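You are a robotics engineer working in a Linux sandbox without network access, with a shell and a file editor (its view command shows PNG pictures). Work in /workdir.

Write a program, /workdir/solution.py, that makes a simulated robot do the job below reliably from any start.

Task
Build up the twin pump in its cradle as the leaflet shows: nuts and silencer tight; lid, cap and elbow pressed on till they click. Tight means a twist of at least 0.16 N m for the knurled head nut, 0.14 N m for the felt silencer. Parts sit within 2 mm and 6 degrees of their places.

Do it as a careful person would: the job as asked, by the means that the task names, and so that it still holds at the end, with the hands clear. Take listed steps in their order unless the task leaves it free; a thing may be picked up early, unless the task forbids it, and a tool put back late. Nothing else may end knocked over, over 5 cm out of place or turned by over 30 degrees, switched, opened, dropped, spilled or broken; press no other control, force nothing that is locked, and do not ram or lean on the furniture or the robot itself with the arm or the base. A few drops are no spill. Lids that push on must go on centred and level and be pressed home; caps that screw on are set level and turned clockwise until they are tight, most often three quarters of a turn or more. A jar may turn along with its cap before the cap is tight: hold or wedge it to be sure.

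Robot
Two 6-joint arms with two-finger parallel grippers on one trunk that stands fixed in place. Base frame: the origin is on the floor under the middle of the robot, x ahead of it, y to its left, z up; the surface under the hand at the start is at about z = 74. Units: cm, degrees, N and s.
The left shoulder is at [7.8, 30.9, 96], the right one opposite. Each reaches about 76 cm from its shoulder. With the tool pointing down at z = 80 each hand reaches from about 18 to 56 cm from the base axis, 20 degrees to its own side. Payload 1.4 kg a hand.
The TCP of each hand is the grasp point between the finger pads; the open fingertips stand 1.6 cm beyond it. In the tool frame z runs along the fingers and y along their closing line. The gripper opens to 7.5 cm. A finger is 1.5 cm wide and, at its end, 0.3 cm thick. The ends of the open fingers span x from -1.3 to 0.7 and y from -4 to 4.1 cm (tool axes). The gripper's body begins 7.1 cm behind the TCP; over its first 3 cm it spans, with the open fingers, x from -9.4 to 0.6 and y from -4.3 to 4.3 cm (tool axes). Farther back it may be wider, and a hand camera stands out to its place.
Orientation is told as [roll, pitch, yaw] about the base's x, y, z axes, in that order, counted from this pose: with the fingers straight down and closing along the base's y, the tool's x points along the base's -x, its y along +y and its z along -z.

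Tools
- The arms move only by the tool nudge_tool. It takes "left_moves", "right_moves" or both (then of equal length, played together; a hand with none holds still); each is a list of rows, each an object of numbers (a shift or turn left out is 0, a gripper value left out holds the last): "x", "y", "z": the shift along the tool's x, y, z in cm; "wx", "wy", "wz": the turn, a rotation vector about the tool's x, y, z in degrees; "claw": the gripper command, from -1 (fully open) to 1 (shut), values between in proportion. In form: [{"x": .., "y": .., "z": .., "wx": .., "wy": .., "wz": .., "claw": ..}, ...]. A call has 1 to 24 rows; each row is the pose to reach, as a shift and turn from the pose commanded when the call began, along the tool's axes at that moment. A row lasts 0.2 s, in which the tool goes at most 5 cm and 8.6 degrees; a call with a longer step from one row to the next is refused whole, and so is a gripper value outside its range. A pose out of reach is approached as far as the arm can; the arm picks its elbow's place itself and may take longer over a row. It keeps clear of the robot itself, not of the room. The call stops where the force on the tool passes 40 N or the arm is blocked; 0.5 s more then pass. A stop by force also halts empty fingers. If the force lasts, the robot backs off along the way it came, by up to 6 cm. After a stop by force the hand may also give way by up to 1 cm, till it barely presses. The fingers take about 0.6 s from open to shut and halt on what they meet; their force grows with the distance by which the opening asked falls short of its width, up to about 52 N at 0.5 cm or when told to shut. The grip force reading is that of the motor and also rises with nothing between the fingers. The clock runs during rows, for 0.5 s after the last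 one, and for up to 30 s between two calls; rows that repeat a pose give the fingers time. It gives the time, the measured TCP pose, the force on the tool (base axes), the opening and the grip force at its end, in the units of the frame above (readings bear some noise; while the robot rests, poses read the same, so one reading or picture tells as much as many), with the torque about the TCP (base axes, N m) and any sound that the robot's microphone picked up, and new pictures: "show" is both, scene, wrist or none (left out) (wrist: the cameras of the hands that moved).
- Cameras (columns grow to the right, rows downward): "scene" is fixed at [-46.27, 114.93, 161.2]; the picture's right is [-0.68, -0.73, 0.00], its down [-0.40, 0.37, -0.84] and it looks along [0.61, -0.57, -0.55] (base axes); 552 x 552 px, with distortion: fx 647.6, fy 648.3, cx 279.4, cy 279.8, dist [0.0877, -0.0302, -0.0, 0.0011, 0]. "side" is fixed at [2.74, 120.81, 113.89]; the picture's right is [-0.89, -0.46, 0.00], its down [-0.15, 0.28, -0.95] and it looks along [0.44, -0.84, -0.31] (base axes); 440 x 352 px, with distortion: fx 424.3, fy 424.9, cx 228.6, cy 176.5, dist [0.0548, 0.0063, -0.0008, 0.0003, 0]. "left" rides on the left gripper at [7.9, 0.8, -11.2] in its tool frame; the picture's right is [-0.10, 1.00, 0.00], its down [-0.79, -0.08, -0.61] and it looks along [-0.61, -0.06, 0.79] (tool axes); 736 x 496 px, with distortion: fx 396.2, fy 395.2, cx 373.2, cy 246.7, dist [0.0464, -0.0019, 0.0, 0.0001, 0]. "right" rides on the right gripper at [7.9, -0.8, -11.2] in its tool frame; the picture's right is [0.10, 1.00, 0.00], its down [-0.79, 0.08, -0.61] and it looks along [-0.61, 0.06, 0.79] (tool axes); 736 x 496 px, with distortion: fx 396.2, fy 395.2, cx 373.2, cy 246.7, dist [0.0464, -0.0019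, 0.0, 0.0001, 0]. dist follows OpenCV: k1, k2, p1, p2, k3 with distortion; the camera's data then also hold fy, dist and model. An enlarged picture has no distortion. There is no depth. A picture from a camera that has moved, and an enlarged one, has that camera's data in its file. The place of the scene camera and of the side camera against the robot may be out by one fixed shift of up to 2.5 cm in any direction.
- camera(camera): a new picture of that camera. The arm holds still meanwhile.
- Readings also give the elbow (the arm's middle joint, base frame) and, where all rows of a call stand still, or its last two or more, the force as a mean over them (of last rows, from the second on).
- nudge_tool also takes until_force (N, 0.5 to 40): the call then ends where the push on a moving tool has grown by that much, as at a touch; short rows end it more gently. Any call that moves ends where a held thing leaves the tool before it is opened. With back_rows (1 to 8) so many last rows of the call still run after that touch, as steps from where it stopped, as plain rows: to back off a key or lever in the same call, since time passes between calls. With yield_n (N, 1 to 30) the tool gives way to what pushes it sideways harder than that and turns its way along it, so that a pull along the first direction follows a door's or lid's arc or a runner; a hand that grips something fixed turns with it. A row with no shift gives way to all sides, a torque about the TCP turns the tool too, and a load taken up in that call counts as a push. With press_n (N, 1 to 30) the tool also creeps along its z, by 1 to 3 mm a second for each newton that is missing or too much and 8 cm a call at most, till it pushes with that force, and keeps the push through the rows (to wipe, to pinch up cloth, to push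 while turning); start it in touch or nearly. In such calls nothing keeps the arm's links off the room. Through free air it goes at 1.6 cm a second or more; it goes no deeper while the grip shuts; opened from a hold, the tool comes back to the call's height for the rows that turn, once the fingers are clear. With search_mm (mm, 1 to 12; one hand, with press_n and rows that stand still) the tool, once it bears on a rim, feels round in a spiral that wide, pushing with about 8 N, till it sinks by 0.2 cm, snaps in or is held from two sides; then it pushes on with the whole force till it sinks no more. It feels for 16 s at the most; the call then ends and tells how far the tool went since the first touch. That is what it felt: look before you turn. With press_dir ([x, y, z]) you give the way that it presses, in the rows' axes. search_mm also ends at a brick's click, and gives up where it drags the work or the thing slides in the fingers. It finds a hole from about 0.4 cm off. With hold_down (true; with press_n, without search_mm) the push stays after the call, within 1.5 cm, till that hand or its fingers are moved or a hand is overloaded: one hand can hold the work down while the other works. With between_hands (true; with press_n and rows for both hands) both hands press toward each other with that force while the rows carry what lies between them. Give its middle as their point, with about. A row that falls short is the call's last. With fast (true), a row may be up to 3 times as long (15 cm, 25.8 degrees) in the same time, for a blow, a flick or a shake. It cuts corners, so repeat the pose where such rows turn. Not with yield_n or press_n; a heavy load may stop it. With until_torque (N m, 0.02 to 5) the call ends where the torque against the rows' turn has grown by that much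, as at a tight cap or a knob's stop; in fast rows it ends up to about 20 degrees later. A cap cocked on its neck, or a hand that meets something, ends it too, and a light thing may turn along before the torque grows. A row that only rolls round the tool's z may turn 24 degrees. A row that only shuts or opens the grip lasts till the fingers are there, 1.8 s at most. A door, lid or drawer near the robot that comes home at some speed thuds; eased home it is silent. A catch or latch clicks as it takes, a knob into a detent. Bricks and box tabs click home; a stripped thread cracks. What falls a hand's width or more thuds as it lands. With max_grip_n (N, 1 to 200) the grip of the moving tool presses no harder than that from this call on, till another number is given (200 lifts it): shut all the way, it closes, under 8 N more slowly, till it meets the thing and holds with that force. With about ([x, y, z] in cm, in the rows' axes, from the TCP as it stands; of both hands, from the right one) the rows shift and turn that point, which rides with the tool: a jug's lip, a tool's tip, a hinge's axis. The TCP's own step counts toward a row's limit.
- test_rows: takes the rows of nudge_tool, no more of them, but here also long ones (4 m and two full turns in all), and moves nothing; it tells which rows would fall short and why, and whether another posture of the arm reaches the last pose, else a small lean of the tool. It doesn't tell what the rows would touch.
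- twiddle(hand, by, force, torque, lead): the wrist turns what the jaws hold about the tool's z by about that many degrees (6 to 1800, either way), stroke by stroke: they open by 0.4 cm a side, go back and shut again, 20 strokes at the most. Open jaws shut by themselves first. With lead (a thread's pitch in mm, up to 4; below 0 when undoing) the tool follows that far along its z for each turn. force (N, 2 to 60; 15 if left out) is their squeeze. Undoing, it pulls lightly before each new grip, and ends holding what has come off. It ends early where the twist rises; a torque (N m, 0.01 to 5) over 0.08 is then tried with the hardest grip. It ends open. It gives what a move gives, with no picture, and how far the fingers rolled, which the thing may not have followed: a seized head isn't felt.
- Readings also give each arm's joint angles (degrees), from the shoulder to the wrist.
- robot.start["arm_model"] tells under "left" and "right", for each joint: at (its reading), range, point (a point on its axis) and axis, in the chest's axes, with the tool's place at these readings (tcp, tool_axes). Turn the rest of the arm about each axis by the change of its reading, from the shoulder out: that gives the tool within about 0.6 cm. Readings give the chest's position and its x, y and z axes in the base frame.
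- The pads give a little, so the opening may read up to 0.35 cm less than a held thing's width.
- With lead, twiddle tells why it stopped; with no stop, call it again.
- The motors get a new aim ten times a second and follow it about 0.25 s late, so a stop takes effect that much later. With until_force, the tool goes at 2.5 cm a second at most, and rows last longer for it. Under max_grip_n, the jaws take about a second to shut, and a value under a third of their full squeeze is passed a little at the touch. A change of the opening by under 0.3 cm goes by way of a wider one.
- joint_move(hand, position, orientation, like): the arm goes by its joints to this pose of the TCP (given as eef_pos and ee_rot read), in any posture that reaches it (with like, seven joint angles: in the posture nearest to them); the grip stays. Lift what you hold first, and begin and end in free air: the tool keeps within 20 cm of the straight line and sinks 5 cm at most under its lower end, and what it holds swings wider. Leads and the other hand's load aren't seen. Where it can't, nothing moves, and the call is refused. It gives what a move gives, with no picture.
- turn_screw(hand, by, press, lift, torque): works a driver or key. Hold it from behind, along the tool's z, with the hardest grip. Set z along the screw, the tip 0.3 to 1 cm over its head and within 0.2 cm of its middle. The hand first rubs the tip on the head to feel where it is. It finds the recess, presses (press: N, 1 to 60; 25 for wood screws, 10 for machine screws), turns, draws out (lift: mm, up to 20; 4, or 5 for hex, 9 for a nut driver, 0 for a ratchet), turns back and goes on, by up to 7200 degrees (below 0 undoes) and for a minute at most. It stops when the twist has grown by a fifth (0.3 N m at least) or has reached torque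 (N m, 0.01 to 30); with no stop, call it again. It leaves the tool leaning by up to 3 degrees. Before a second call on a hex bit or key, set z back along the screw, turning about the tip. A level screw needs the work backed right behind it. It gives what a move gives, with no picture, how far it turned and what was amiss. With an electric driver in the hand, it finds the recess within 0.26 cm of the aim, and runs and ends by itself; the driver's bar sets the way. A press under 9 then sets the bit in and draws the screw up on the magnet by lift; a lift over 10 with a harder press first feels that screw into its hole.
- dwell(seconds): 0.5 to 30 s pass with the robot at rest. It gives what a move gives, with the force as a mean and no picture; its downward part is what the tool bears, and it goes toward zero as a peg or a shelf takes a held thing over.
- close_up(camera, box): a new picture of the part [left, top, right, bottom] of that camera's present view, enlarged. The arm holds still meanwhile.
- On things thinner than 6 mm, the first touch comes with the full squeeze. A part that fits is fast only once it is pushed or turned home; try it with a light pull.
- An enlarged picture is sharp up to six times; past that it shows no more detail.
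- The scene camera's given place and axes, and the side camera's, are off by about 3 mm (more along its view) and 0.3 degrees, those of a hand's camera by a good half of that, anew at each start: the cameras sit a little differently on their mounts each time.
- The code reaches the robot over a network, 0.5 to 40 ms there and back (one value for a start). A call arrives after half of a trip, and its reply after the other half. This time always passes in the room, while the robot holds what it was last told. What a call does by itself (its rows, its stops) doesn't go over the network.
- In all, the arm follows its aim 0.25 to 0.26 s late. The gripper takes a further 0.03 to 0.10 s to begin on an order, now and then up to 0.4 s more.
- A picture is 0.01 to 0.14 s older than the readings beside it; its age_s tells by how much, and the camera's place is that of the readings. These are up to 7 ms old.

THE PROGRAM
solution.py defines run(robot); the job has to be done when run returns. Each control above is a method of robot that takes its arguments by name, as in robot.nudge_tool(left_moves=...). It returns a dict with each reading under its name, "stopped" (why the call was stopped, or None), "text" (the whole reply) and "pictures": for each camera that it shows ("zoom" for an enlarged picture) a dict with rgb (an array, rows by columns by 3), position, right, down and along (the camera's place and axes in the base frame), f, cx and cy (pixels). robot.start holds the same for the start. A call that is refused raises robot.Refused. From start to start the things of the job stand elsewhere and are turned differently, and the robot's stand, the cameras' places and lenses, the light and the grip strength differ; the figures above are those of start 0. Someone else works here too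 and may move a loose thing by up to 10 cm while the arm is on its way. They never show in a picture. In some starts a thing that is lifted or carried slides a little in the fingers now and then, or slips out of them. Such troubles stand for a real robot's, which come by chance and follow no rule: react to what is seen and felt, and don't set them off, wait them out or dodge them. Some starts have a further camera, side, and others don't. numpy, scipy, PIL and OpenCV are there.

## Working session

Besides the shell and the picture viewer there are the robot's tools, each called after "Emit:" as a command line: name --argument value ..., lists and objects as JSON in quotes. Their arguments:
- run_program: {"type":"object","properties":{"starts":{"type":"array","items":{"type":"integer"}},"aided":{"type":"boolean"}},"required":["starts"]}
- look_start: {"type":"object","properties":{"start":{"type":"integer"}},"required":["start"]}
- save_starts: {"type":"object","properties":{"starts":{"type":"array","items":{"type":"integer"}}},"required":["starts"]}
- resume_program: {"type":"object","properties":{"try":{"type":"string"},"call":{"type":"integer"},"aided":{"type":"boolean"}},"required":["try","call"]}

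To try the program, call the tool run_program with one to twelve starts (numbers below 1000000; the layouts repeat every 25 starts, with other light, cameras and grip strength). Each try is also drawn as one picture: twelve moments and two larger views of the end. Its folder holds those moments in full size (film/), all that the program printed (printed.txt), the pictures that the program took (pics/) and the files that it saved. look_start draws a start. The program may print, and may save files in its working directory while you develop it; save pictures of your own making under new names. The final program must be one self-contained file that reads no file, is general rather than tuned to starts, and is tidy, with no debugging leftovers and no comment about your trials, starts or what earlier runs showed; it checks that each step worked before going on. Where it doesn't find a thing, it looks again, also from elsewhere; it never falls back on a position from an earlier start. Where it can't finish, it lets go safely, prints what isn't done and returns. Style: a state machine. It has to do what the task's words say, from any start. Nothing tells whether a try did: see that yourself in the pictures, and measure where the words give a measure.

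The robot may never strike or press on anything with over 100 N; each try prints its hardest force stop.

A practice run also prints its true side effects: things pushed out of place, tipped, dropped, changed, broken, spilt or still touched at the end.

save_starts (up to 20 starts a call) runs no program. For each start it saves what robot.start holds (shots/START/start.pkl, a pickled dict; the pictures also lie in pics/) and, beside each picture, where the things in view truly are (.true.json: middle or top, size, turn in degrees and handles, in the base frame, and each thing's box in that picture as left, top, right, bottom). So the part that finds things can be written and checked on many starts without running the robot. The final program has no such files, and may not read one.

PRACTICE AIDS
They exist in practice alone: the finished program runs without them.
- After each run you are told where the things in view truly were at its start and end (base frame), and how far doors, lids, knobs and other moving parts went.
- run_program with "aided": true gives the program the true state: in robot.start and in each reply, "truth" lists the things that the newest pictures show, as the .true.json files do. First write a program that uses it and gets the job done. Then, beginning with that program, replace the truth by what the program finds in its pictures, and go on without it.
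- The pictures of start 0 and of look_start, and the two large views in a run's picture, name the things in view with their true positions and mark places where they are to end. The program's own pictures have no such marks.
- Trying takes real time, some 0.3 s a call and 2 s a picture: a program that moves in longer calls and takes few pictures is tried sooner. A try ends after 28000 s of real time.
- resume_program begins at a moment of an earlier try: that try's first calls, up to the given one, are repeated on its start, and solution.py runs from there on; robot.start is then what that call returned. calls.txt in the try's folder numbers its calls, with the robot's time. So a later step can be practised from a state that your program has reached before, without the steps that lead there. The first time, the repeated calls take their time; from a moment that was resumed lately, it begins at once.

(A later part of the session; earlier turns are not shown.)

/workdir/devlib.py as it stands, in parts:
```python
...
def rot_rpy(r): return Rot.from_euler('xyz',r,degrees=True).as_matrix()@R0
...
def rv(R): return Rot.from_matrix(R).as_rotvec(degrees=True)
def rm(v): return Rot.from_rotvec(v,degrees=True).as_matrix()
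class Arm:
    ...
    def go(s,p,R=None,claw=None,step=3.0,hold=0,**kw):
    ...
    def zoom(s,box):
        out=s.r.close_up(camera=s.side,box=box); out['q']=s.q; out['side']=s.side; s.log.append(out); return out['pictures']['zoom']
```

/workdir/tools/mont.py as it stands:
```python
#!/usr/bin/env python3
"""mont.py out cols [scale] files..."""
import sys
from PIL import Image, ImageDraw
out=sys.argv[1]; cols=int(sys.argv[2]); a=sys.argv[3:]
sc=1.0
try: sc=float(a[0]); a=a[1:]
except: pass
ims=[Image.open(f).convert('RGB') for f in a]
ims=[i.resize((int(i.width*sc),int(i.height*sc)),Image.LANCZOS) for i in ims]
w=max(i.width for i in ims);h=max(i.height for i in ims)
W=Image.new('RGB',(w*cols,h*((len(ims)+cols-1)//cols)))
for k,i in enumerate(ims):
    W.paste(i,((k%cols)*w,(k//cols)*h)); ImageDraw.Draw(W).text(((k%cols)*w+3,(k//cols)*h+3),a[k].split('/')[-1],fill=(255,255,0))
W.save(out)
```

```bash
cd /workdir; d=$(ls -d runs/* | tail -1); cat $d/printed.txt; ls $d $d/pics
```

```text
/workdir/runs/005_start2 True 2
a cmd [ 40.  21. 101.] err [-0.92  0.69 -0.07] [-0.8 -0.9 -0.3] q [12.3 25.2  0.  66.7 87.  89.4 12. ] f [-8.6  1.1 -4.8] t 2.0 real 3.3
time_s: 2.0
left_eef_pos: [39.08, 21.69, 100.93]
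left_ee_rot: [-0.8, -0.9, -0.3]
left_wrist_force: [-8.6, 1.1, -4.8]
left_ft_torque: [-0.08, -0.03, -0.08]
left_width: 7.52
left_finger_force: 0.0
left_joint angles: [12.3, 25.2, 0.0, 66.7, 87.0, 89.4, 12.0]
left_elbow: [19.01, 27.28, 119.95]
left hand out of reach, approached as far as the arm can: row 7 (row 7: joint 4 at its end (1 is at the shoulder); short by 1.0 cm and 0.0 degrees)
right_eef_pos: [39.71, -30.2, 88.44]
right_ee_rot: [0.2, -0.2, -0.1]
right_wrist_force: [0.4, -0.7, -0.1]
right_ft_torque: [0.0, 0.02, -0.02]
right_width: 7.5
right_finger_force: 0.0
right_joint angles: [-0.4, 26.6, 0.0, 93.5, 59.7, 89.8, -0.3]
right_elbow: [19.83, -30.19, 119.72]
left joints allow a turn about the tool's z of: [130.0, -110.0]
chest position: [0.01, 0.01, 96.0]
chest axes: [[1.0, 0.0, 0.0], [0.0, 1.0, 0.0], [0.0, 0.0, 1.0]]
['stopped', 'text', 'time_s', 'left_eef_pos', 'left_ee_rot', 'left_wrist_force', 'left_ft_torque', 'left_width', 'left_finger_force', 'left_joint angles', 'left_elbow', 'left hand out of reach, approached as far as the arm can', 'right_eef_pos', 'right_ee_rot', 'right_wrist_force', 'right_ft_torque', 'right_width', 'right_finger_force', 'right_joint angles', 'right_elbow', "left joints allow a turn about the tool's z of", 'chest position', 'chest axes', 'pictures']
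dwell cmd [ 40.  21. 101.] err [-0.93  0.68 -0.05] [-0.8 -0.9 -0.3] q [12.3 25.2  0.  66.7 87.  89.4 12. ] f [-6.3  2.3 -4.5] t 3.6 real 1.1
x+ cmd [ 40.1  21.  101. ] err [-0.9   0.64 -0.13] [-0.8 -0.8 -0.3] q [12.3 25.6  0.  66.4 87.  89.4 12. ] f [-6.2  1.9 -2.8] t 4.3 real 0.8
x+ cmd [ 40.2  21.  101. ] err [-0.95  0.65 -0.1 ] [-0.8 -0.9 -0.3] q [12.3 25.7  0.  66.2 87.1 89.4 12. ] f [-10.5   2.4  -6.2] t 5.2 real 0.7
x+ cmd [ 40.3  21.  101. ] err [-0.98  0.65 -0.15] [-0.8 -0.8 -0.3] q [12.3 25.9  0.  65.9 87.2 89.4 12. ] f [-7.1  1.8 -3.7] t 5.9 real 1.3
x+ cmd [ 40.4  21.  101. ] err [-0.94  0.59 -0.11] [-0.8 -0.9 -0.3] q [12.3 26.3  0.  65.3 87.4 89.4 12. ] f [-7.7  1.4 -3.3] t 6.7 real 0.6
x+ cmd [ 40.5  21.  101. ] err [-1.    0.61 -0.15] [-0.8 -0.8 -0.3] q [12.2 26.4  0.  65.3 87.4 89.4 12. ] f [-6.7  1.4 -4.2] t 7.4 real 0.6
x+ cmd [ 40.6  21.  101. ] err [-1.09  0.64 -0.18] [-0.8 -0.8 -0.2] q [12.2 26.5  0.  65.3 87.4 89.4 12. ] f [-7.1  1.6 -3.4] t 8.2 real 0.7
x+ cmd [ 40.7  21.  101. ] err [-1.05  0.66 -0.2 ] [-0.8 -0.8 -0.2] q [12.1 26.8  0.  64.8 87.4 89.4 12. ] f [-10.9   3.   -5.6] t 8.9 real 0.7
x+ cmd [ 40.8  21.  101. ] err [-1.07  0.61 -0.25] [-0.8 -0.8 -0.2] q [12.1 26.9  0.  64.7 87.4 89.4 12. ] f [-6.4  2.  -4.4] t 9.7 real 0.6
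x- cmd [ 40.7  21.  101. ] err [-0.97  0.61 -0.24] [-0.8 -0.8 -0.2] q [12.1 26.9  0.  64.7 87.4 89.4 12. ] f [-5.4  1.7 -2.3] t 10.4 real 0.5
x- cmd [ 40.6  21.  101. ] err [-0.88  0.58 -0.24] [-0.8 -0.8 -0.2] q [12.2 26.9  0.  64.7 87.4 89.4 12. ] f [-5.3  1.2 -2.7] t 11.2 real 1.3
x- cmd [ 40.5  21.  101. ] err [-0.78  0.58 -0.24] [-0.8 -0.9 -0.2] q [12.2 26.9  0.  64.7 87.4 89.4 12. ] f [-2.2  0.  -0.2] t 11.9 real 0.7
x- cmd [ 40.4  21.  101. ] err [-0.68  0.58 -0.24] [-0.8 -0.9 -0.2] q [12.2 26.9  0.  64.7 87.4 89.4 12. ] f [-2.2  0.9 -1.5] t 12.6 real 0.7
x- cmd [ 40.3  21.  101. ] err [-0.6   0.56 -0.23] [-0.8 -0.8 -0.3] q [12.2 26.9  0.  64.7 87.4 89.4 12. ] f [0.2 0.6 0.5] t 13.4 real 0.7
x- cmd [ 40.2  21.  101. ] err [-0.51  0.55 -0.22] [-0.8 -0.9 -0.3] q [12.3 26.9  0.  64.8 87.4 89.4 12. ] f [ 3.1 -0.8  1.6] t 14.1 real 0.6
x- cmd [ 40.1  21.  101. ] err [-0.57  0.58 -0.39] [-0.7 -0.5 -0.3] q [12.3 26.8  0.  65.3 87.3 89.4 12. ] f [ 5.  -0.8  1.6] t 14.9 real 0.7
x- cmd [ 40.  21. 101.] err [-0.5   0.57 -0.41] [-0.7 -0.4 -0.3] q [12.3 26.8  0.  65.3 87.3 89.4 12. ] f [ 6.8 -0.2  2.5] t 15.6 real 0.7
y+ cmd [ 40.   21.1 101. ] err [-0.51  0.5  -0.42] [-0.7 -0.3 -0.3] q [12.3 26.8  0.  65.4 87.3 89.4 12. ] f [ 5.  -0.3  2.3] t 16.4 real 1.2
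y+ cmd [ 40.   21.2 101. ] err [-0.51  0.44 -0.43] [-0.7 -0.3 -0.2] q [12.2 26.8  0.  65.4 87.3 89.4 12. ] f [ 4.5 -0.1  2.6] t 17.1 real 0.6
y+ cmd [ 40.   21.3 101. ] err [-0.49  0.43 -0.42] [-0.7 -0.3 -0.1] q [12.  26.8  0.  65.4 87.4 89.4 12. ] f [ 9.6 -3.   4.5] t 17.9 real 0.5
y+ cmd [ 40.   21.4 101. ] err [-0.5   0.35 -0.45] [-0.7 -0.2 -0. ] q [12.  26.8  0.  65.5 87.4 89.4 12. ] f [ 4.6 -1.9  2.4] t 18.6 real 0.5
y+ cmd [ 40.   21.5 101. ] err [-0.54  0.27 -0.52] [-0.7 -0.2 -0. ] q [12.  26.7  0.  65.7 87.3 89.4 12. ] f [10.7 -2.5  4.8] t 19.4 real 0.6
y+ cmd [ 40.   21.6 101. ] err [-0.59  0.29 -0.56] [-0.6 -0.   0.1] q [11.9 26.8  0.  65.8 87.3 89.4 12. ] f [ 7.1 -1.4  2.5] t 20.1 real 0.6
y+ cmd [ 40.   21.7 101. ] err [-0.57  0.26 -0.51] [-0.6 -0.   0.2] q [11.7 26.7  0.  65.8 87.3 89.4 11.9] f [ 6.4 -2.7  2.5] t 20.9 real 0.6
y+ cmd [ 40.   21.8 101. ] err [-0.63  0.27 -0.6 ] [-0.6  0.2  0.3] q [11.6 26.7  0.  66.  87.3 89.4 11.8] f [-0.4 -2.8 -0.2] t 21.6 real 1.1
y- cmd [ 40.   21.7 101. ] err [-0.62  0.37 -0.6 ] [-0.6  0.2  0.3] q [11.6 26.7  0.  66.  87.3 89.4 11.8] f [ 4.4 -1.1  0.8] t 22.4 real 0.5
y- cmd [ 40.   21.6 101. ] err [-0.64  0.43 -0.59] [-0.6  0.2  0.2] q [11.6 26.7  0.  66.1 87.3 89.4 11.9] f [ 5.5 -1.6  2.5] t 23.1 real 0.6
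y- cmd [ 40.   21.5 101. ] err [-0.66  0.48 -0.57] [-0.6  0.2  0.2] q [11.7 26.7  0.  66.  87.4 89.4 11.9] f [ 1.  -0.3 -0.3] t 23.9 real 0.6
y- cmd [ 40.   21.4 101. ] err [-0.67  0.51 -0.59] [-0.6  0.2  0.1] q [11.8 26.7  0.  66.  87.3 89.4 11.9] f [ 3.  -0.5 -0.5] t 24.6 real 0.6
y- cmd [ 40.   21.3 101. ] err [-0.68  0.58 -0.59] [-0.6  0.2  0. ] q [11.8 26.7  0.  66.  87.3 89.4 11.9] f [2.8 0.2 0.3] t 25.3 real 0.7
y- cmd [ 40.   21.2 101. ] err [-0.7   0.61 -0.56] [-0.6  0.2 -0.1] q [12.  26.7  0.  66.  87.4 89.4 11.9] f [ 2.1  1.6 -1.2] t 26.1 real 0.6
y- cmd [ 40.   21.1 101. ] err [-0.71  0.65 -0.59] [-0.6  0.2 -0.2] q [12.1 26.7  0.  66.  87.4 89.4 11.9] f [ 1.4  0.  -1.2] t 26.8 real 1.1
y- cmd [ 40.  21. 101.] err [-0.74  0.66 -0.59] [-0.6  0.2 -0.2] q [12.3 26.7  0.  66.  87.4 89.4 12. ] f [ 1.3  0.2 -1. ] t 27.6 real 0.6
z+ cmd [ 40.   21.  101.2] err [-0.74  0.65 -0.78] [-0.6  0.2 -0.2] q [12.3 26.7  0.  66.  87.4 89.4 12. ] f [ 1.2  0.3 -0.9] t 28.3 real 0.7
z+ cmd [ 40.   21.  101.4] err [-0.76  0.65 -0.9 ] [-0.6  0.2 -0.2] q [12.3 26.7  0.  65.8 87.6 89.4 12. ] f [ 2.9  0.3 -0.3] t 29.1 real 0.6
z+ cmd [ 40.   21.  101.6] err [-0.76  0.65 -1.1 ] [-0.6  0.2 -0.2] q [12.3 26.7  0.  65.8 87.6 89.4 12. ] f [-0.3  1.6 -2.4] t 29.8 real 0.7
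z+ cmd [ 40.   21.  101.8] err [-0.81  0.66 -1.28] [-0.6  0.3 -0.2] q [12.3 26.6  0.  65.8 87.7 89.4 12. ] f [-0.3  0.4 -2.3] t 30.6 real 0.6
z+ cmd [ 40.  21. 102.] err [-0.8   0.7  -1.31] [-0.6 -0.1 -0. ] q [12.2 26.3  0.  65.9 87.6 89.5 12.2] f [-4.2 -0.1 -3.2] t 31.3 real 0.6
z+ cmd [ 40.   21.  102.2] err [-0.8   0.68 -1.5 ] [-0.5 -0.1 -0. ] q [12.3 26.3  0.  65.8 87.6 89.5 12.2] f [ 1.4  0.4 -0.7] t 32.1 real 1.1
z+ cmd [ 40.   21.  102.4] err [-0.83  0.69 -1.68] [-0.5 -0.1 -0. ] q [12.3 26.3  0.  65.8 87.7 89.5 12.2] f [-0.6  0.7 -1.7] t 32.8 real 0.5
z+ cmd [ 40.   21.  102.6] err [-0.84  0.68 -1.77] [-0.6 -0.2 -0. ] q [12.3 26.1  0.  65.8 87.7 89.5 12.2] f [ 2.4 -0.1 -1.2] t 33.6 real 0.6
z- cmd [ 40.   21.  102.4] err [-0.83  0.68 -1.57] [-0.6 -0.3 -0. ] q [12.3 26.1  0.  65.9 87.6 89.5 12.2] f [ 3.6 -0.2 -0.2] t 34.3 real 0.6
z- cmd [ 40.   21.  102.2] err [-0.83  0.68 -1.38] [-0.6 -0.3 -0. ] q [12.3 26.1  0.  65.9 87.6 89.5 12.2] f [ 4.5 -1.5  0. ] t 35.0 real 0.6
z- cmd [ 40.  21. 102.] err [-0.82  0.69 -1.18] [-0.6 -0.3 -0. ] q [12.3 26.1  0.  65.9 87.6 89.5 12.2] f [ 4.9 -0.9  3.1] t 35.8 real 0.6
z- cmd [ 40.   21.  101.8] err [-0.91  0.66 -1.21] [-0.5  0.  -0.1] q [12.3 26.   0.  66.5 87.3 89.5 12.2] f [ 6.5 -0.8  3.2] t 36.5 real 0.5
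z- cmd [ 40.   21.  101.6] err [-0.89  0.65 -1.24] [-0.5  0.  -0.1] q [12.3 26.   0.  67.1 86.8 89.5 12.2] f [ 5.6 -1.9  3.3] t 37.3 real 1.1
z- cmd [ 40.   21.  101.4] err [-0.9   0.68 -1.3 ] [-0.5  0.1 -0.1] q [12.3 26.   0.  67.7 86.3 89.5 12.2] f [ 5.8 -1.3  1.9] t 38.0 real 0.5
z- cmd [ 40.   21.  101.2] err [-0.91  0.67 -1.24] [-0.5  0.1 -0.1] q [12.3 25.9  0.  68.2 85.9 89.5 12.2] f [ 6.7 -0.7  2.5] t 38.8 real 0.7
z- cmd [ 40.  21. 101.] err [-0.89  0.67 -1.36] [-0.5  0.1 -0.1] q [12.3 25.9  0.  69.  85.2 89.5 12.2] f [ 7.2 -0.1  2.7] t 39.5 real 0.7
pic cmd [ 40.  21. 101.] err [-0.89  0.67 -1.36] [-0.5  0.1 -0.1] q [12.3 25.9  0.  69.  85.2 89.5 12.2] f [ 7.2 -0.1  2.7] t 39.5 real 1.6
zoom cmd [ 40.  21. 101.] err [-0.89  0.67 -1.36] [-0.5  0.1 -0.1] q [12.3 25.9  0.  69.  85.2 89.5 12.2] f [ 7.2 -0.1  2.7] t 39.5 real 1.5
taken ['stopped', 'text', 'taken', 'pictures']
v cmd [46. 21. 99.] err [-6.31  0.64  1.02] [ -0.5 -19.3   0.2] q [12.1 28.2  0.  64.9 87.6 89.4 12.2] f [-6.9  1.  -3.5] t 40.5 real 3.8
None
v cmd [50. 21. 99.] err [-10.3    0.63   1.02] [ -0.5 -34.4   0.3] q [12.1 28.1  0.  64.9 87.5 89.4 12.2] f [-7.1  0.8 -3.4] t 41.2 real 2.2
None
v cmd [44. 28. 98.] err [-8.52  0.6  -2.44] [  0.1 -33.3   0.5] q [ 12.  -16.8   0.  129.8  34.3  96.7 -39.6] f [ 6.8 -4.   3.5] t 43.4 real 2.8
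None
v cmd [44. 14. 98.] err [-8.64  0.67 -2.13] [ -0.8 -34.1  -0.3] q [ 27.6 -11.8   0.  125.5  35.  104.3  73.2] f [-1.9  1.3  0.8] t 46.6 real 3.3
None
v cmd [46. 21. 96.] err [-8.39  0.82 -1.36] [  0.1 -33.3   0.6] q [ 17.4  -7.    0.  122.1  32.9  99.7  15.2] f [-8.   2.  -3.9] t 48.5 real 2.7
None
runs/005_start2:
calls.txt
film
film.png
log.pkl
pics
printed.txt
solution.py

runs/005_start2/pics:
000_left.json
000_left.png
000_right.json
000_right.png
000_scene.json
000_scene.png
000_side.json
000_side.png
001_left.json
001_left.png
058_left.json
058_left.png
059_zoom.json
059_zoom.png
060_left.json
060_left.png
061_left.json
061_left.png
062_left.json
062_left.png
063_left.json
063_left.png
065_left.json
065_left.png
066_left.json
066_left.png
```

```bash
cd /workdir; d=runs/005_start2/pics; tools/mont.py /tmp/m.png 2 $d/001_left.png $d/059_zoom.png $d/063_left.png $d/065_left.png $d/066_left.png $d/062_left.png
```

```text
(no output)
```

View /tmp/m.png

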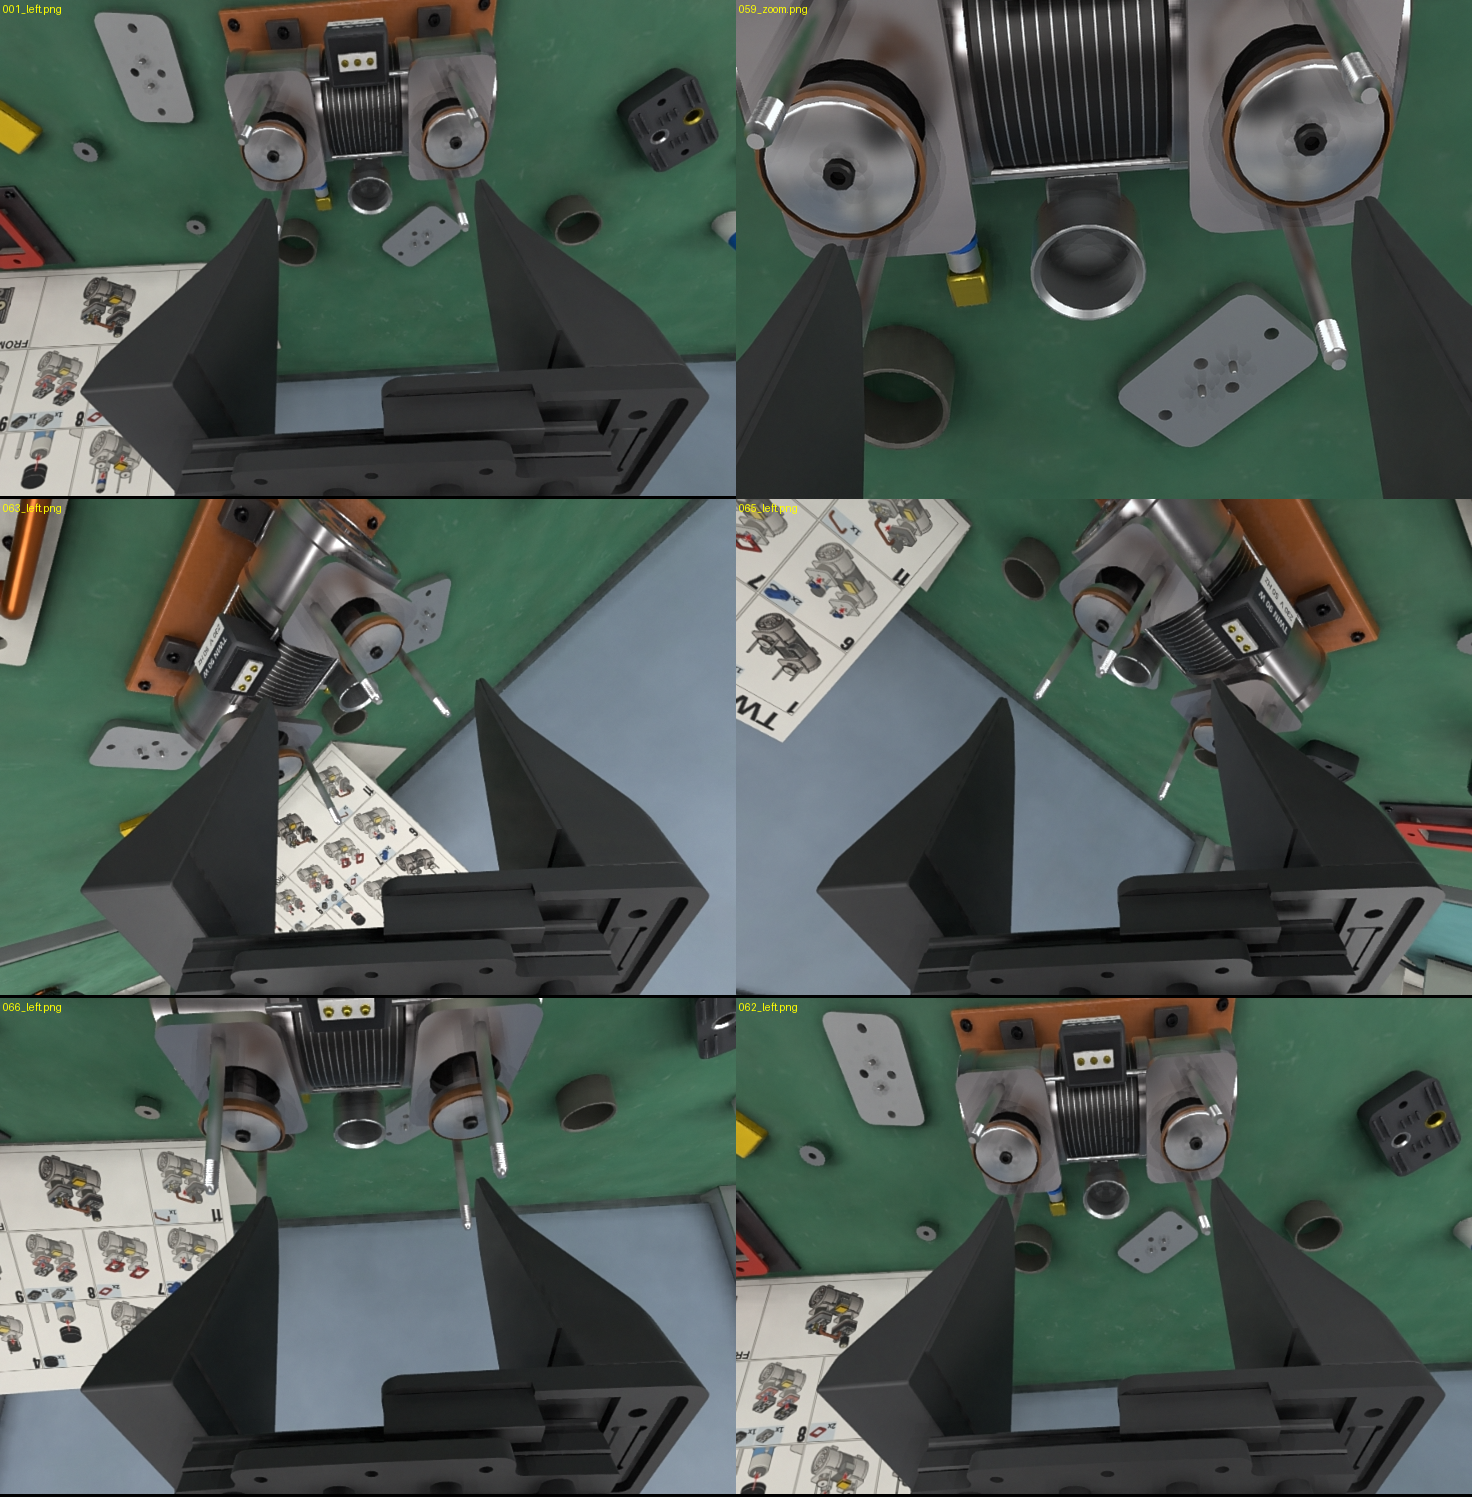

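```bash
cd /workdir; cat > kin.py <<'E'
import numpy as np
from devlib import *
def Rz(a): c,s=np.cos(a),np.sin(a); return np.array([[c,-s,0],[s,c,0],[0,0,1]])
def fk_model(m,q,chest=(0,0,96.)):
    R=np.eye(3); t=np.zeros(3)
    for i in range(7):
        a=np.array(m['axis'][i]); 
        if not a.any(): continue
        Q=rm(a*(q[i]-m['at'][i])); p=np.array(m['point'][i])
        t=t+R@(p-Q@p); R=R@Q
    return R@np.array(m['tcp'])+t+chest, R@np.array(m['tool_axes']).T
E
python3 -c "
import pickle,json,numpy as np
from kin import *
st=pickle.load(open('shots/2/start.pkl','rb')); log=pickle.load(open('runs/005_start2/log.pkl','rb'))
m=st['arm_model']['left']
for o in log[::12]+log[-3:]:
    if 'left_eef_pos' in o:
        p,R=fk_model(m,o['left_joint angles']); print((p-o['left_eef_pos']).round(2), rv(R@rot_rpy(o['left_ee_rot']).T).round(2))
        if 'left' in o.get('pictures',{}):
            c=o['pictures']['left']; Rt=rot_rpy(o['left_ee_rot']); print('   cam',Rt.T@(c['position']-o['left_eef_pos']), (Rt.T@np.c_[c['right'],c['down'],c['along']]).round(4).T.tolist())
for s in range(25):
    t=json.load(open(f'shots/{s}/pics/000_scene.true.json'))['things']
    out=[]
    for x in t:
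        c=x['centre']; r=np.hypot(c[0]-6,c[1]-30); r2=np.hypot(c[0]-6,c[1]+30)
        if min(r,r2)>58:
            az=np.degrees(np.arctan2(c[1]-(30 if r<r2 else -30),c[0]-6))
            out.append('%s %.0f(%.0f)'%(x['name'].split()[-1],min(r,r2),(x['yaw']-az+90)%180-90))
    print(s,out)
for s in (0,1,2,3,8):
    st=pickle.load(open(f'shots/{s}/start.pkl','rb'))
    for h in ('left','right'):
        c=st['pictures'][h]; Rt=rot_rpy(st[h+'_ee_rot']); print(s,h,(Rt.T@(c['position']-st[h+'_eef_pos'])).round(2),c['f'],c['fy'],c['cx'],c['cy'],c['dist'])
"
```

```text
[-0.01 -0.01  0.04] [-0.02 -0.04 -0.  ]
   cam [  7.91862336   0.67039338 -11.26622727] [[-0.0983, 0.9951, 0.0009], [-0.7874, -0.0772, -0.6116], [-0.6085, -0.0608, 0.7912]]
[-0.02  0.02  0.  ] [ 0.    0.06 -0.  ]
[ 0.02 -0.02  0.  ] [ 0.01 -0.07 -0.1 ]
[-0.   -0.01  0.04] [ 0.03 -0.07 -0.1 ]
[-0.01  0.02 -0.02] [ 0.03  0.11 -0.  ]
[ 0.02 -0.04 -0.02] [-0.02  0.02 -0.11]
   cam [  7.81361324   0.71362255 -11.21453035] [[-0.099, 0.9951, 0.001], [-0.7861, -0.0776, -0.6132], [-0.61, -0.0615, 0.7899]]
[ 0.    0.02 -0.03] [ 0.03  0.01 -0.02]
   cam [  7.99133308   0.6977842  -11.23923008] [[-0.0985, 0.9952, 0.0008], [-0.7874, -0.0774, -0.6115], [-0.6085, -0.0609, 0.7913]]
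[0.02 0.02 0.01] [0.03 0.02 0.02]
   cam [  7.89520821   0.67409595 -11.22943819] [[-0.0982, 0.9952, 0.0002], [-0.7876, -0.0775, -0.6112], [-0.6083, -0.0602, 0.7914]]
0 ['nut 70(8)']
1 ['valve 60(53)', 'head 64(62)', 'nut 63(88)']
2 ['capacitor 66(68)', 'nut 59(87)']
3 ['plate 60(-72)', 'head 73(-69)', 'capacitor 62(-24)']
4 ['sleeve 61(-90)', 'head 60(60)', 'nut 58(44)', 'nut 65(68)']
5 ['sleeve 58(27)', 'head 69(66)', 'head 58(69)']
6 ['plate 66(-49)', 'head 74(-89)', 'sleeve 60(-82)', 'nut 62(17)']
7 ['valve 60(27)', 'head 60(35)', 'sleeve 63(29)', 'plate 62(70)', 'capacitor 59(-80)', 'nut 63(89)']
8 ['head 71(8)', 'gasket 65(-51)', 'capacitor 62(80)', 'nut 61(-66)']
9 ['plate 62(-23)', 'head 60(0)', 'capacitor 66(-55)', 'nut 62(-73)']
10 ['sleeve 59(17)', 'head 63(-46)']
11 ['sleeve 58(-7)', 'plate 64(6)', 'capacitor 60(18)']
12 ['sleeve 60(32)', 'head 69(-90)', 'nut 59(-20)']
13 ['head 61(-24)', 'capacitor 64(86)', 'nut 74(-53)']
14 ['head 68(-5)', 'nut 63(52)']
15 ['head 68(-18)', 'sleeve 61(-56)', 'capacitor 59(-66)']
16 ['sleeve 61(-87)', 'plate 60(70)', 'head 72(-31)']
17 ['plate 59(65)', 'gasket 65(-51)', 'nut 71(17)']
18 ['head 73(3)', 'nut 60(74)']
19 ['plate 60(-13)', 'head 64(28)', 'plate 65(33)']
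20 ['head 65(-89)', 'sleeve 59(48)', 'nut 59(25)']
21 ['head 67(35)', 'nut 64(-79)', 'nut 61(-37)']
22 ['sleeve 61(-7)', 'head 62(62)']
23 ['head 69(43)', 'nut 64(16)', 'nut 58(35)']
24 ['plate 63(-86)', 'head 73(-44)']
0 left [  7.76   0.75 -11.25] 396.2 395.2 373.2 246.7 [ 0.0464 -0.0019  0.      0.0001  0.    ]
0 right [  7.84  -0.73 -11.37] 396.2 395.2 373.2 246.7 [ 0.0464 -0.0019  0.      0.0001  0.    ]
1 left [  7.99   0.69 -11.26] 396.2 395.2 373.2 246.7 [ 0.0464 -0.0019  0.      0.0001  0.    ]
1 right [  7.92  -0.82 -11.38] 396.2 395.2 373.2 246.7 [ 0.0464 -0.0019  0.      0.0001  0.    ]
2 left [  7.9    0.67 -11.24] 396.2 395.2 373.2 246.7 [ 0.0464 -0.0019  0.      0.0001  0.    ]
2 right [  7.85  -0.79 -11.35] 396.2 395.2 373.2 246.7 [ 0.0464 -0.0019  0.      0.0001  0.    ]
3 left [  7.91   0.92 -11.26] 396.2 395.2 373.2 246.7 [ 0.0464 -0.0019  0.      0.0001  0.    ]
3 right [  7.96  -0.73 -11.37] 396.2 395.2 373.2 246.7 [ 0.0464 -0.0019  0.      0.0001  0.    ]
8 left [  7.89   0.91 -11.24] 396.2 395.2 373.2 246.7 [ 0.0464 -0.0019  0.      0.0001  0.    ]
8 right [  7.95  -0.72 -11.36] 396.2 395.2 373.2 246.7 [ 0.0464 -0.0019  0.      0.0001  0.    ]
```

```bash
cd /workdir; cat >> devlib.py <<'E'
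L1,L2,BEND,L3,L4,OFF=26.4,25.23,13.77,7.39,16.64,4.39
LIM=np.array([[-148,173],[-88,118],[2,175],[-88,88],[2,178],[-118,118]],float)
def ik(side,p,R):
    """six joint angles, or None"""
    s=1 if side=='right' else -1
    z=R[:,2]; x=R[:,0]
    W=np.asarray(p)-L4*z-OFF*x-np.array([6,-30*s,96.])
    az=np.arctan2(W[1],W[0]); er=np.array([np.cos(az),np.sin(az),0]); et=np.array([-er[1],er[0],0])
    ph=np.arctan2(z@er,z[2])%(2*np.pi); sw=np.arcsin(np.clip(z@et,-1,1))
    r=np.hypot(W[0],W[1])-2-L3*np.sin(ph); h=W[2]-L3*np.cos(ph)
    c=(r*r+h*h-L1*L1-L2*L2)/(2*L1*L2)
    if abs(c)>1: return None
    e=np.arccos(c); q2=np.arctan2(r,h)-np.arctan2(L2*np.sin(e),L1+L2*np.cos(e))
    q3=np.degrees(e)+BEND; q2=np.degrees(q2)
    x0=er*np.cos(ph)-np.array([0,0,1.])*np.sin(ph); y0=np.cross(z,x0)
    roll=np.degrees(np.arctan2(x@y0,x@x0))
    return np.array([s*np.degrees(az),q2,q3,np.degrees(ph)-q2-q3,90-s*np.degrees(sw),s*roll])
def margin(side,p,R):
    q=ik(side,p,R)
    if q is None: return -99
    return min((q-LIM[:,0]).min(),(LIM[:,1]-q).min(),q[2]-BEND)
CAM={'left':np.array([7.9,.8,-11.25]),'right':np.array([7.9,-.8,-11.35])}
def project(c,P):
    P=np.atleast_2d(P)-c['position']; x=P@c['right']/(P@c['along']); y=P@c['down']/(P@c['along'])
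    k=c.get('dist',np.zeros(5)); r2=x*x+y*y; g=1+k[0]*r2+k[1]*r2*r2
    return np.c_[c['f']*(x*g+2*k[2]*x*y+k[3]*(r2+2*x*x))+c['cx'],c.get('fy',c['f'])*(y*g+k[2]*(r2+2*y*y)+2*k[3]*x*y)+c['cy']]
def tool(yaw,tilt=0): return rot_rpy([0,-tilt,yaw])
E
python3 -c "
import pickle,numpy as np
from kin import *
st=pickle.load(open('shots/2/start.pkl','rb'))
for side in ('left','right'):
  for q in ([10,30,0,80,60,100,20],[-30,50,0,40,20,60,-100]):
    p,R=fk_model(st['arm_model'][side],q); print(q,ik(side,p,R).round(2))
"
cat devlib.py > solution.py; cat >> solution.py <<'E'
def run(robot):
    log=[]
    L=Arm(robot,'left',log); Rr=Arm(robot,'right',log)
    def look(A,P,yaw,tilt,dist,size,hi=97):
        R=tool(yaw,tilt); d=np.array([-0.40,-0.05*(1 if A is L else -1),0.915])
        p=np.array(P)-R@(d*dist+CAM[A.side])
        m=margin(A.side,p,R)
        if m<2: print('no',P,yaw,tilt,p,m); return
        if hi:
            for z in (hi,):
                a=A.cp.copy(); a[2]=max(z,a[2]); b=p.copy(); b[2]=max(z,b[2])
                for pp,RR in ((a,A.cR),(b,R)):
                    while margin(A.side,pp,RR)<2: pp[:2]-=0.03*(pp[:2]-[6,30 if A is L else -30])
                    A.go(pp,RR,step=4.5)
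        o=A.go(p,R,show='wrist',step=4.5); o['side']=A.side; c=o['pictures'][A.side]
        u=project(c,P)[0]; w=size/dist*396+25
        A.zoom([int(max(0,u[0]-w*.74)),int(max(0,u[1]-w*.5)),int(min(736,u[0]+w*.74)),int(min(496,u[1]+w*.5))])
        print(P,p.round(1),u,o['stopped'],[k for k in o if 'reach' in k])
    c=robot.start['pictures']['scene']
    def ray(u,v,z):
        d=c['along']+c['right']*(u-c['cx'])/c['f']+c['down']*(v-c['cy'])/c['f']; return c['position']+d*(z-c['position'][2])/d[2]
    sil=ray(372,330,76.5); cap=ray(416,373,75); lid=ray(182,187,74.5); elb=ray(194,271,75)
    print(sil,cap,lid,elb)
    look(L,[31.8,34.2,74.7],20,0,20,2.5)
    look(L,sil,20,15,22,6,0)
    look(L,cap,30,0,20,5,0)
    look(L,[24.1,63.9,74.4],60,0,19,4,0)
    look(L,[24.1,63.9,74.4],0,10,19,4,0)
    look(L,[40.5,63,75.8],45,0,21,10,0)
    look(L,[49.4,49.6,75.1],30,0,21,9,0)
    look(L,[49.4,49.6,75.1],-10,20,22,9,0)
    look(L,[63.1,62.2,77.6],30,25,25,8,0)
    look(L,[60.2,43.5,75.6],10,20,22,6,0)
    look(L,[61.8,26.3,74.8],-40,15,22,9,0)
    look(L,[29,21,76.4],-20,10,27,11)
    L.go([25,40,98],tool(0))
    look(Rr,lid,20,10,21,5,0)
    look(Rr,[26.8,-19.9,75.1],20,0,21,9,0)
    look(Rr,[41,2.5,74.8],20,0,21,9,0)
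    look(Rr,[41,2.5,74.8],0,25,23,9,0)
    look(Rr,[57.6,0.5,74.7],30,20,22,2.5,0)
    look(Rr,elb,60,20,26,4,0)
    Rr.go([44,-14,96],tool(0,28),show='wrist')
    for b in ([150,0,400,170],[350,0,600,170],[200,120,520,330]): Rr.zoom(b)
    pickle.dump(log,open('log.pkl','wb'))
E
```

```text
[10, 30, 0, 80, 60, 100, 20] [10.   29.98 80.06 59.97 99.99 19.99]
[-30, 50, 0, 40, 20, 60, -100] [ -30.02   50.02   39.98   20.01   59.98 -100.01]
[10, 30, 0, 80, 60, 100, 20] [ 10.01  29.98  80.05  59.97 100.    20.01]
[-30, 50, 0, 40, 20, 60, -100] [ -30.     50.02   39.99   19.99   59.99 -100.01]
```

Emit:
run_program --starts '[2]'

```text
start 2: the program ran to its end; ended at 34 s after 41 calls; force stops 0; side effects: none; picture: runs/006_start2/film.png
truly, at the start (base frame, cm): twin cylinder sleeve middle [60.2, 43.5, 75.6], turned 71.0 degrees; pegged valve plate middle [61.8, 26.3, 74.8], turned 43.0 degrees; reed valve middle [24.1, 63.9, 74.4], turned 94.0 degrees; head gasket middle [40.5, 63.0, 75.8], turned -90.0 degrees; black intake head middle [49.4, 49.6, 75.1], turned 129.0 degrees; twin cylinder sleeve middle [60.7, 11.4, 75.6], turned -19.0 degrees; pegged valve plate middle [41.0, 2.5, 74.8], turned -96.0 degrees; reed valve middle [26.6, 7.2, 74.4], turned 57.0 degrees; head gasket middle [57.0, -21.0, 75.8], turned -90.0 degrees; silver outlet head middle [26.8, -19.9, 75.1], turned 62.0 degrees; copper link pipe middle [29.0, 21.0, 76.4], turned -90.0 degrees; twin pump capacitor middle [63.1, 62.2, 77.6], turned 97.0 degrees; knurled head nut middle [31.8, 34.2, 74.7], turned 147.0 degrees; knurled head nut middle [54.1, 60.6, 74.7], turned 68.0 degrees; knurled head nut middle [57.6, 0.5, 74.7], turned -123.0 degrees; knurled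 head nut middle [47.7, -6.4, 74.7], turned 75.0 degrees
truly, at the end (base frame, cm): twin cylinder sleeve middle [60.2, 43.5, 75.6], turned 71.0 degrees; pegged valve plate middle [61.8, 26.3, 74.8], turned 43.0 degrees; reed valve middle [24.1, 63.9, 74.4], turned 94.0 degrees; head gasket middle [40.5, 63.0, 75.8], turned -90.0 degrees; black intake head middle [49.4, 49.6, 75.1], turned 129.0 degrees; twin cylinder sleeve middle [60.7, 11.4, 75.6], turned -19.0 degrees; pegged valve plate middle [41.0, 2.5, 74.8], turned -96.0 degrees; reed valve middle [26.6, 7.2, 74.4], turned 57.0 degrees; head gasket middle [57.0, -21.0, 75.8], turned -90.0 degrees; silver outlet head middle [26.8, -19.9, 75.1], turned 62.0 degrees; copper link pipe middle [29.0, 21.0, 76.4], turned -90.0 degrees; twin pump capacitor middle [63.1, 62.2, 77.6], turned 97.0 degrees; knurled head nut middle [31.8, 34.2, 74.7], turned 147.0 degrees; knurled head nut middle [54.1, 60.6, 74.7], turned 68.0 degrees; knurled head nut middle [57.6, 0.5, 74.7], turned -123.0 degrees; knurled head nut middle [47.7, -6.4, 74.7], turned 75.0 degrees
[32.84710694 45.25620362 76.5       ] [30.91390962 55.9227469  75.        ] [ 46.10476578 -14.35600799  74.5       ] [55.02898096 13.72511543 75.        ]
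[31.8, 34.2, 74.7] [31.6 34.4 81.8] [376.7759682  136.55320187] None []
[32.84710694 45.25620362 76.5       ] [29.8 44.5 84.8] [371.25118353 151.41450752] None []
[30.91390962 55.9227469  75.        ] [30.7 56.  82. ] [380.47645203 147.63037619] None []
[24.1, 63.9, 74.4] [24.1 64.2 80.5] [375.63422013 141.7909468 ] None []
[24.1, 63.9, 74.4] [23.3 64.  80.5] [373.94146271 159.48192624] None []
[40.5, 63, 75.8] [40.  62.8 83.8] [368.44289002 144.87349381] None []
[49.4, 49.6, 75.1] [48.8 49.6 83.1] [368.20003241 138.81938707] None []
[49.4, 49.6, 75.1] [45.6 50.6 83.1] [376.63601947 159.42841736] None []
no [63.1, 62.2, 77.6] 30 25 [56.97201181 59.18161961 87.24832967] -99
[60.2, 43.5, 75.6] [56.3 43.1 83.6] [374.51941936 140.1854294 ] None []
[61.8, 26.3, 74.8] [59.6 28.6 83.1] [368.77896932 149.46596361] None []
[29, 21, 76.4] [24.3 23.3 89.1] [375.74141535 136.05244181] None []
[ 46.10476578 -14.35600799  74.5       ] [ 44.4 -15.2  82.2] [375.70279329 148.32672205] None []
[26.8, -19.9, 75.1] [ 26.4 -20.3  83. ] [382.78906036 140.21031986] None []
[41, 2.5, 74.8] [40.6  2.1 82.7] [380.16774249 136.75126737] None []
[41, 2.5, 74.8] [35.7  2.2 83. ] [382.50136299 159.86487658] None []
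[57.6, 0.5, 74.7] [54.4 -1.7 82.6] [383.83643494 149.85724888] None []
no [55.02898096 13.72511543 75.        ] 60 20 [52.16001259  7.75591646 85.83472584] -99
```

```bash
cd /workdir; d=runs/006_start2/pics; ls $d | grep zoom.png | tr '\n' ' '; tools/mont.py /tmp/m.png 3 0.8 $(ls $d/*zoom.png | head -12)
```

```text
004_zoom.png 006_zoom.png 009_zoom.png 011_zoom.png 013_zoom.png 016_zoom.png 018_zoom.png 020_zoom.png 022_zoom.png 025_zoom.png 029_zoom.png 033_zoom.png 035_zoom.png 037_zoom.png 040_zoom.png 042_zoom.png 044_zoom.png 045_zoom.png 046_zoom.png 
```

View /tmp/m.png

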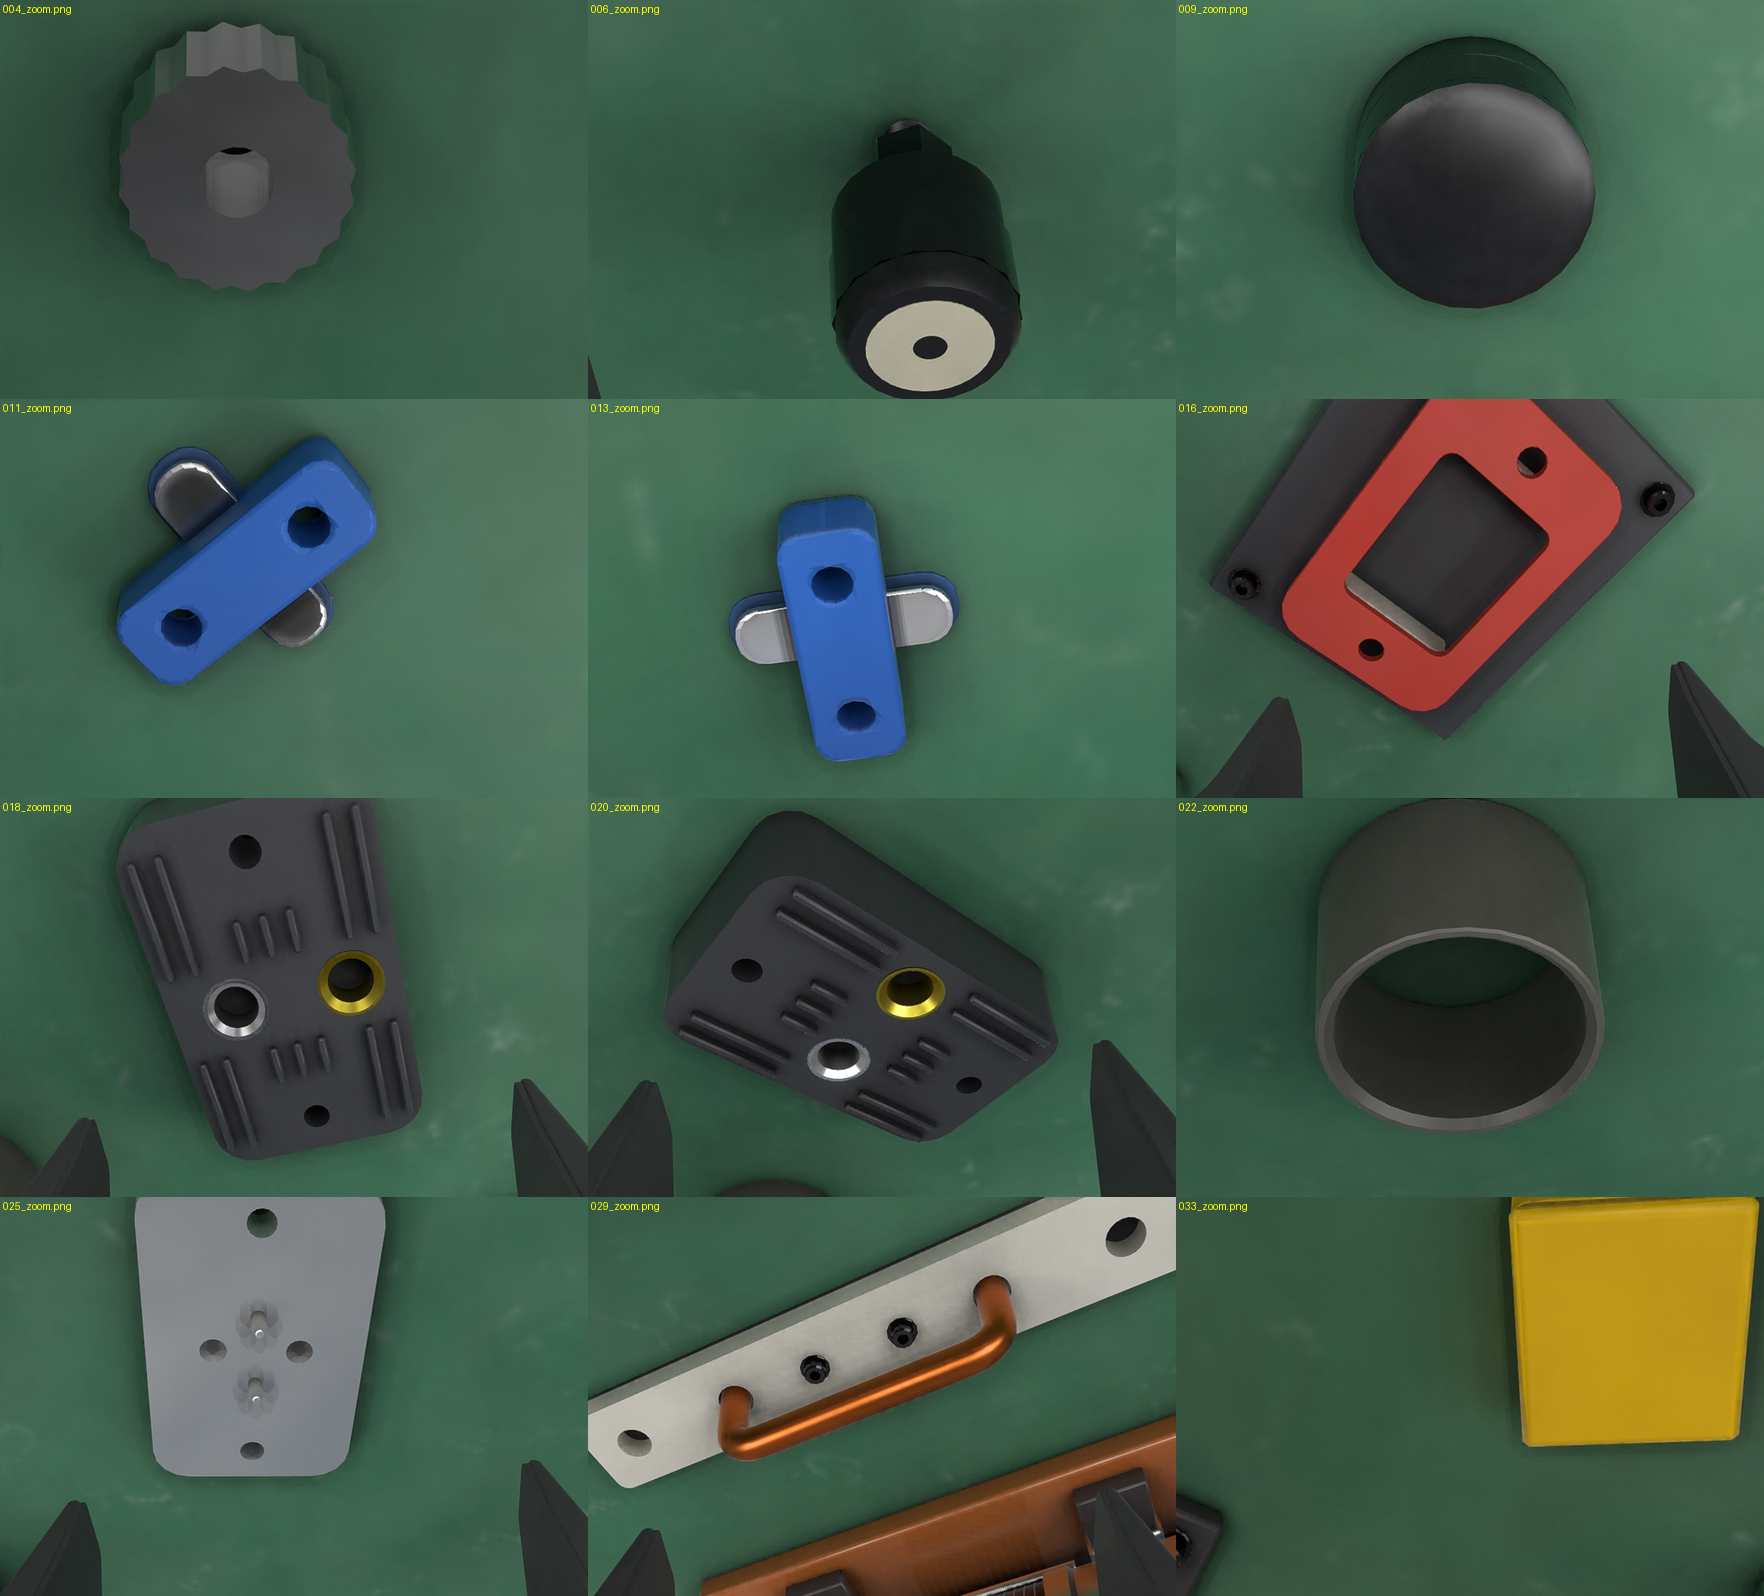

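```bash
cd /workdir; d=runs/006_start2/pics; tools/mont.py /tmp/m.png 3 0.8 $(ls $d/*zoom.png | tail -7) $d/043_right.png
```

```text
(no output)
```

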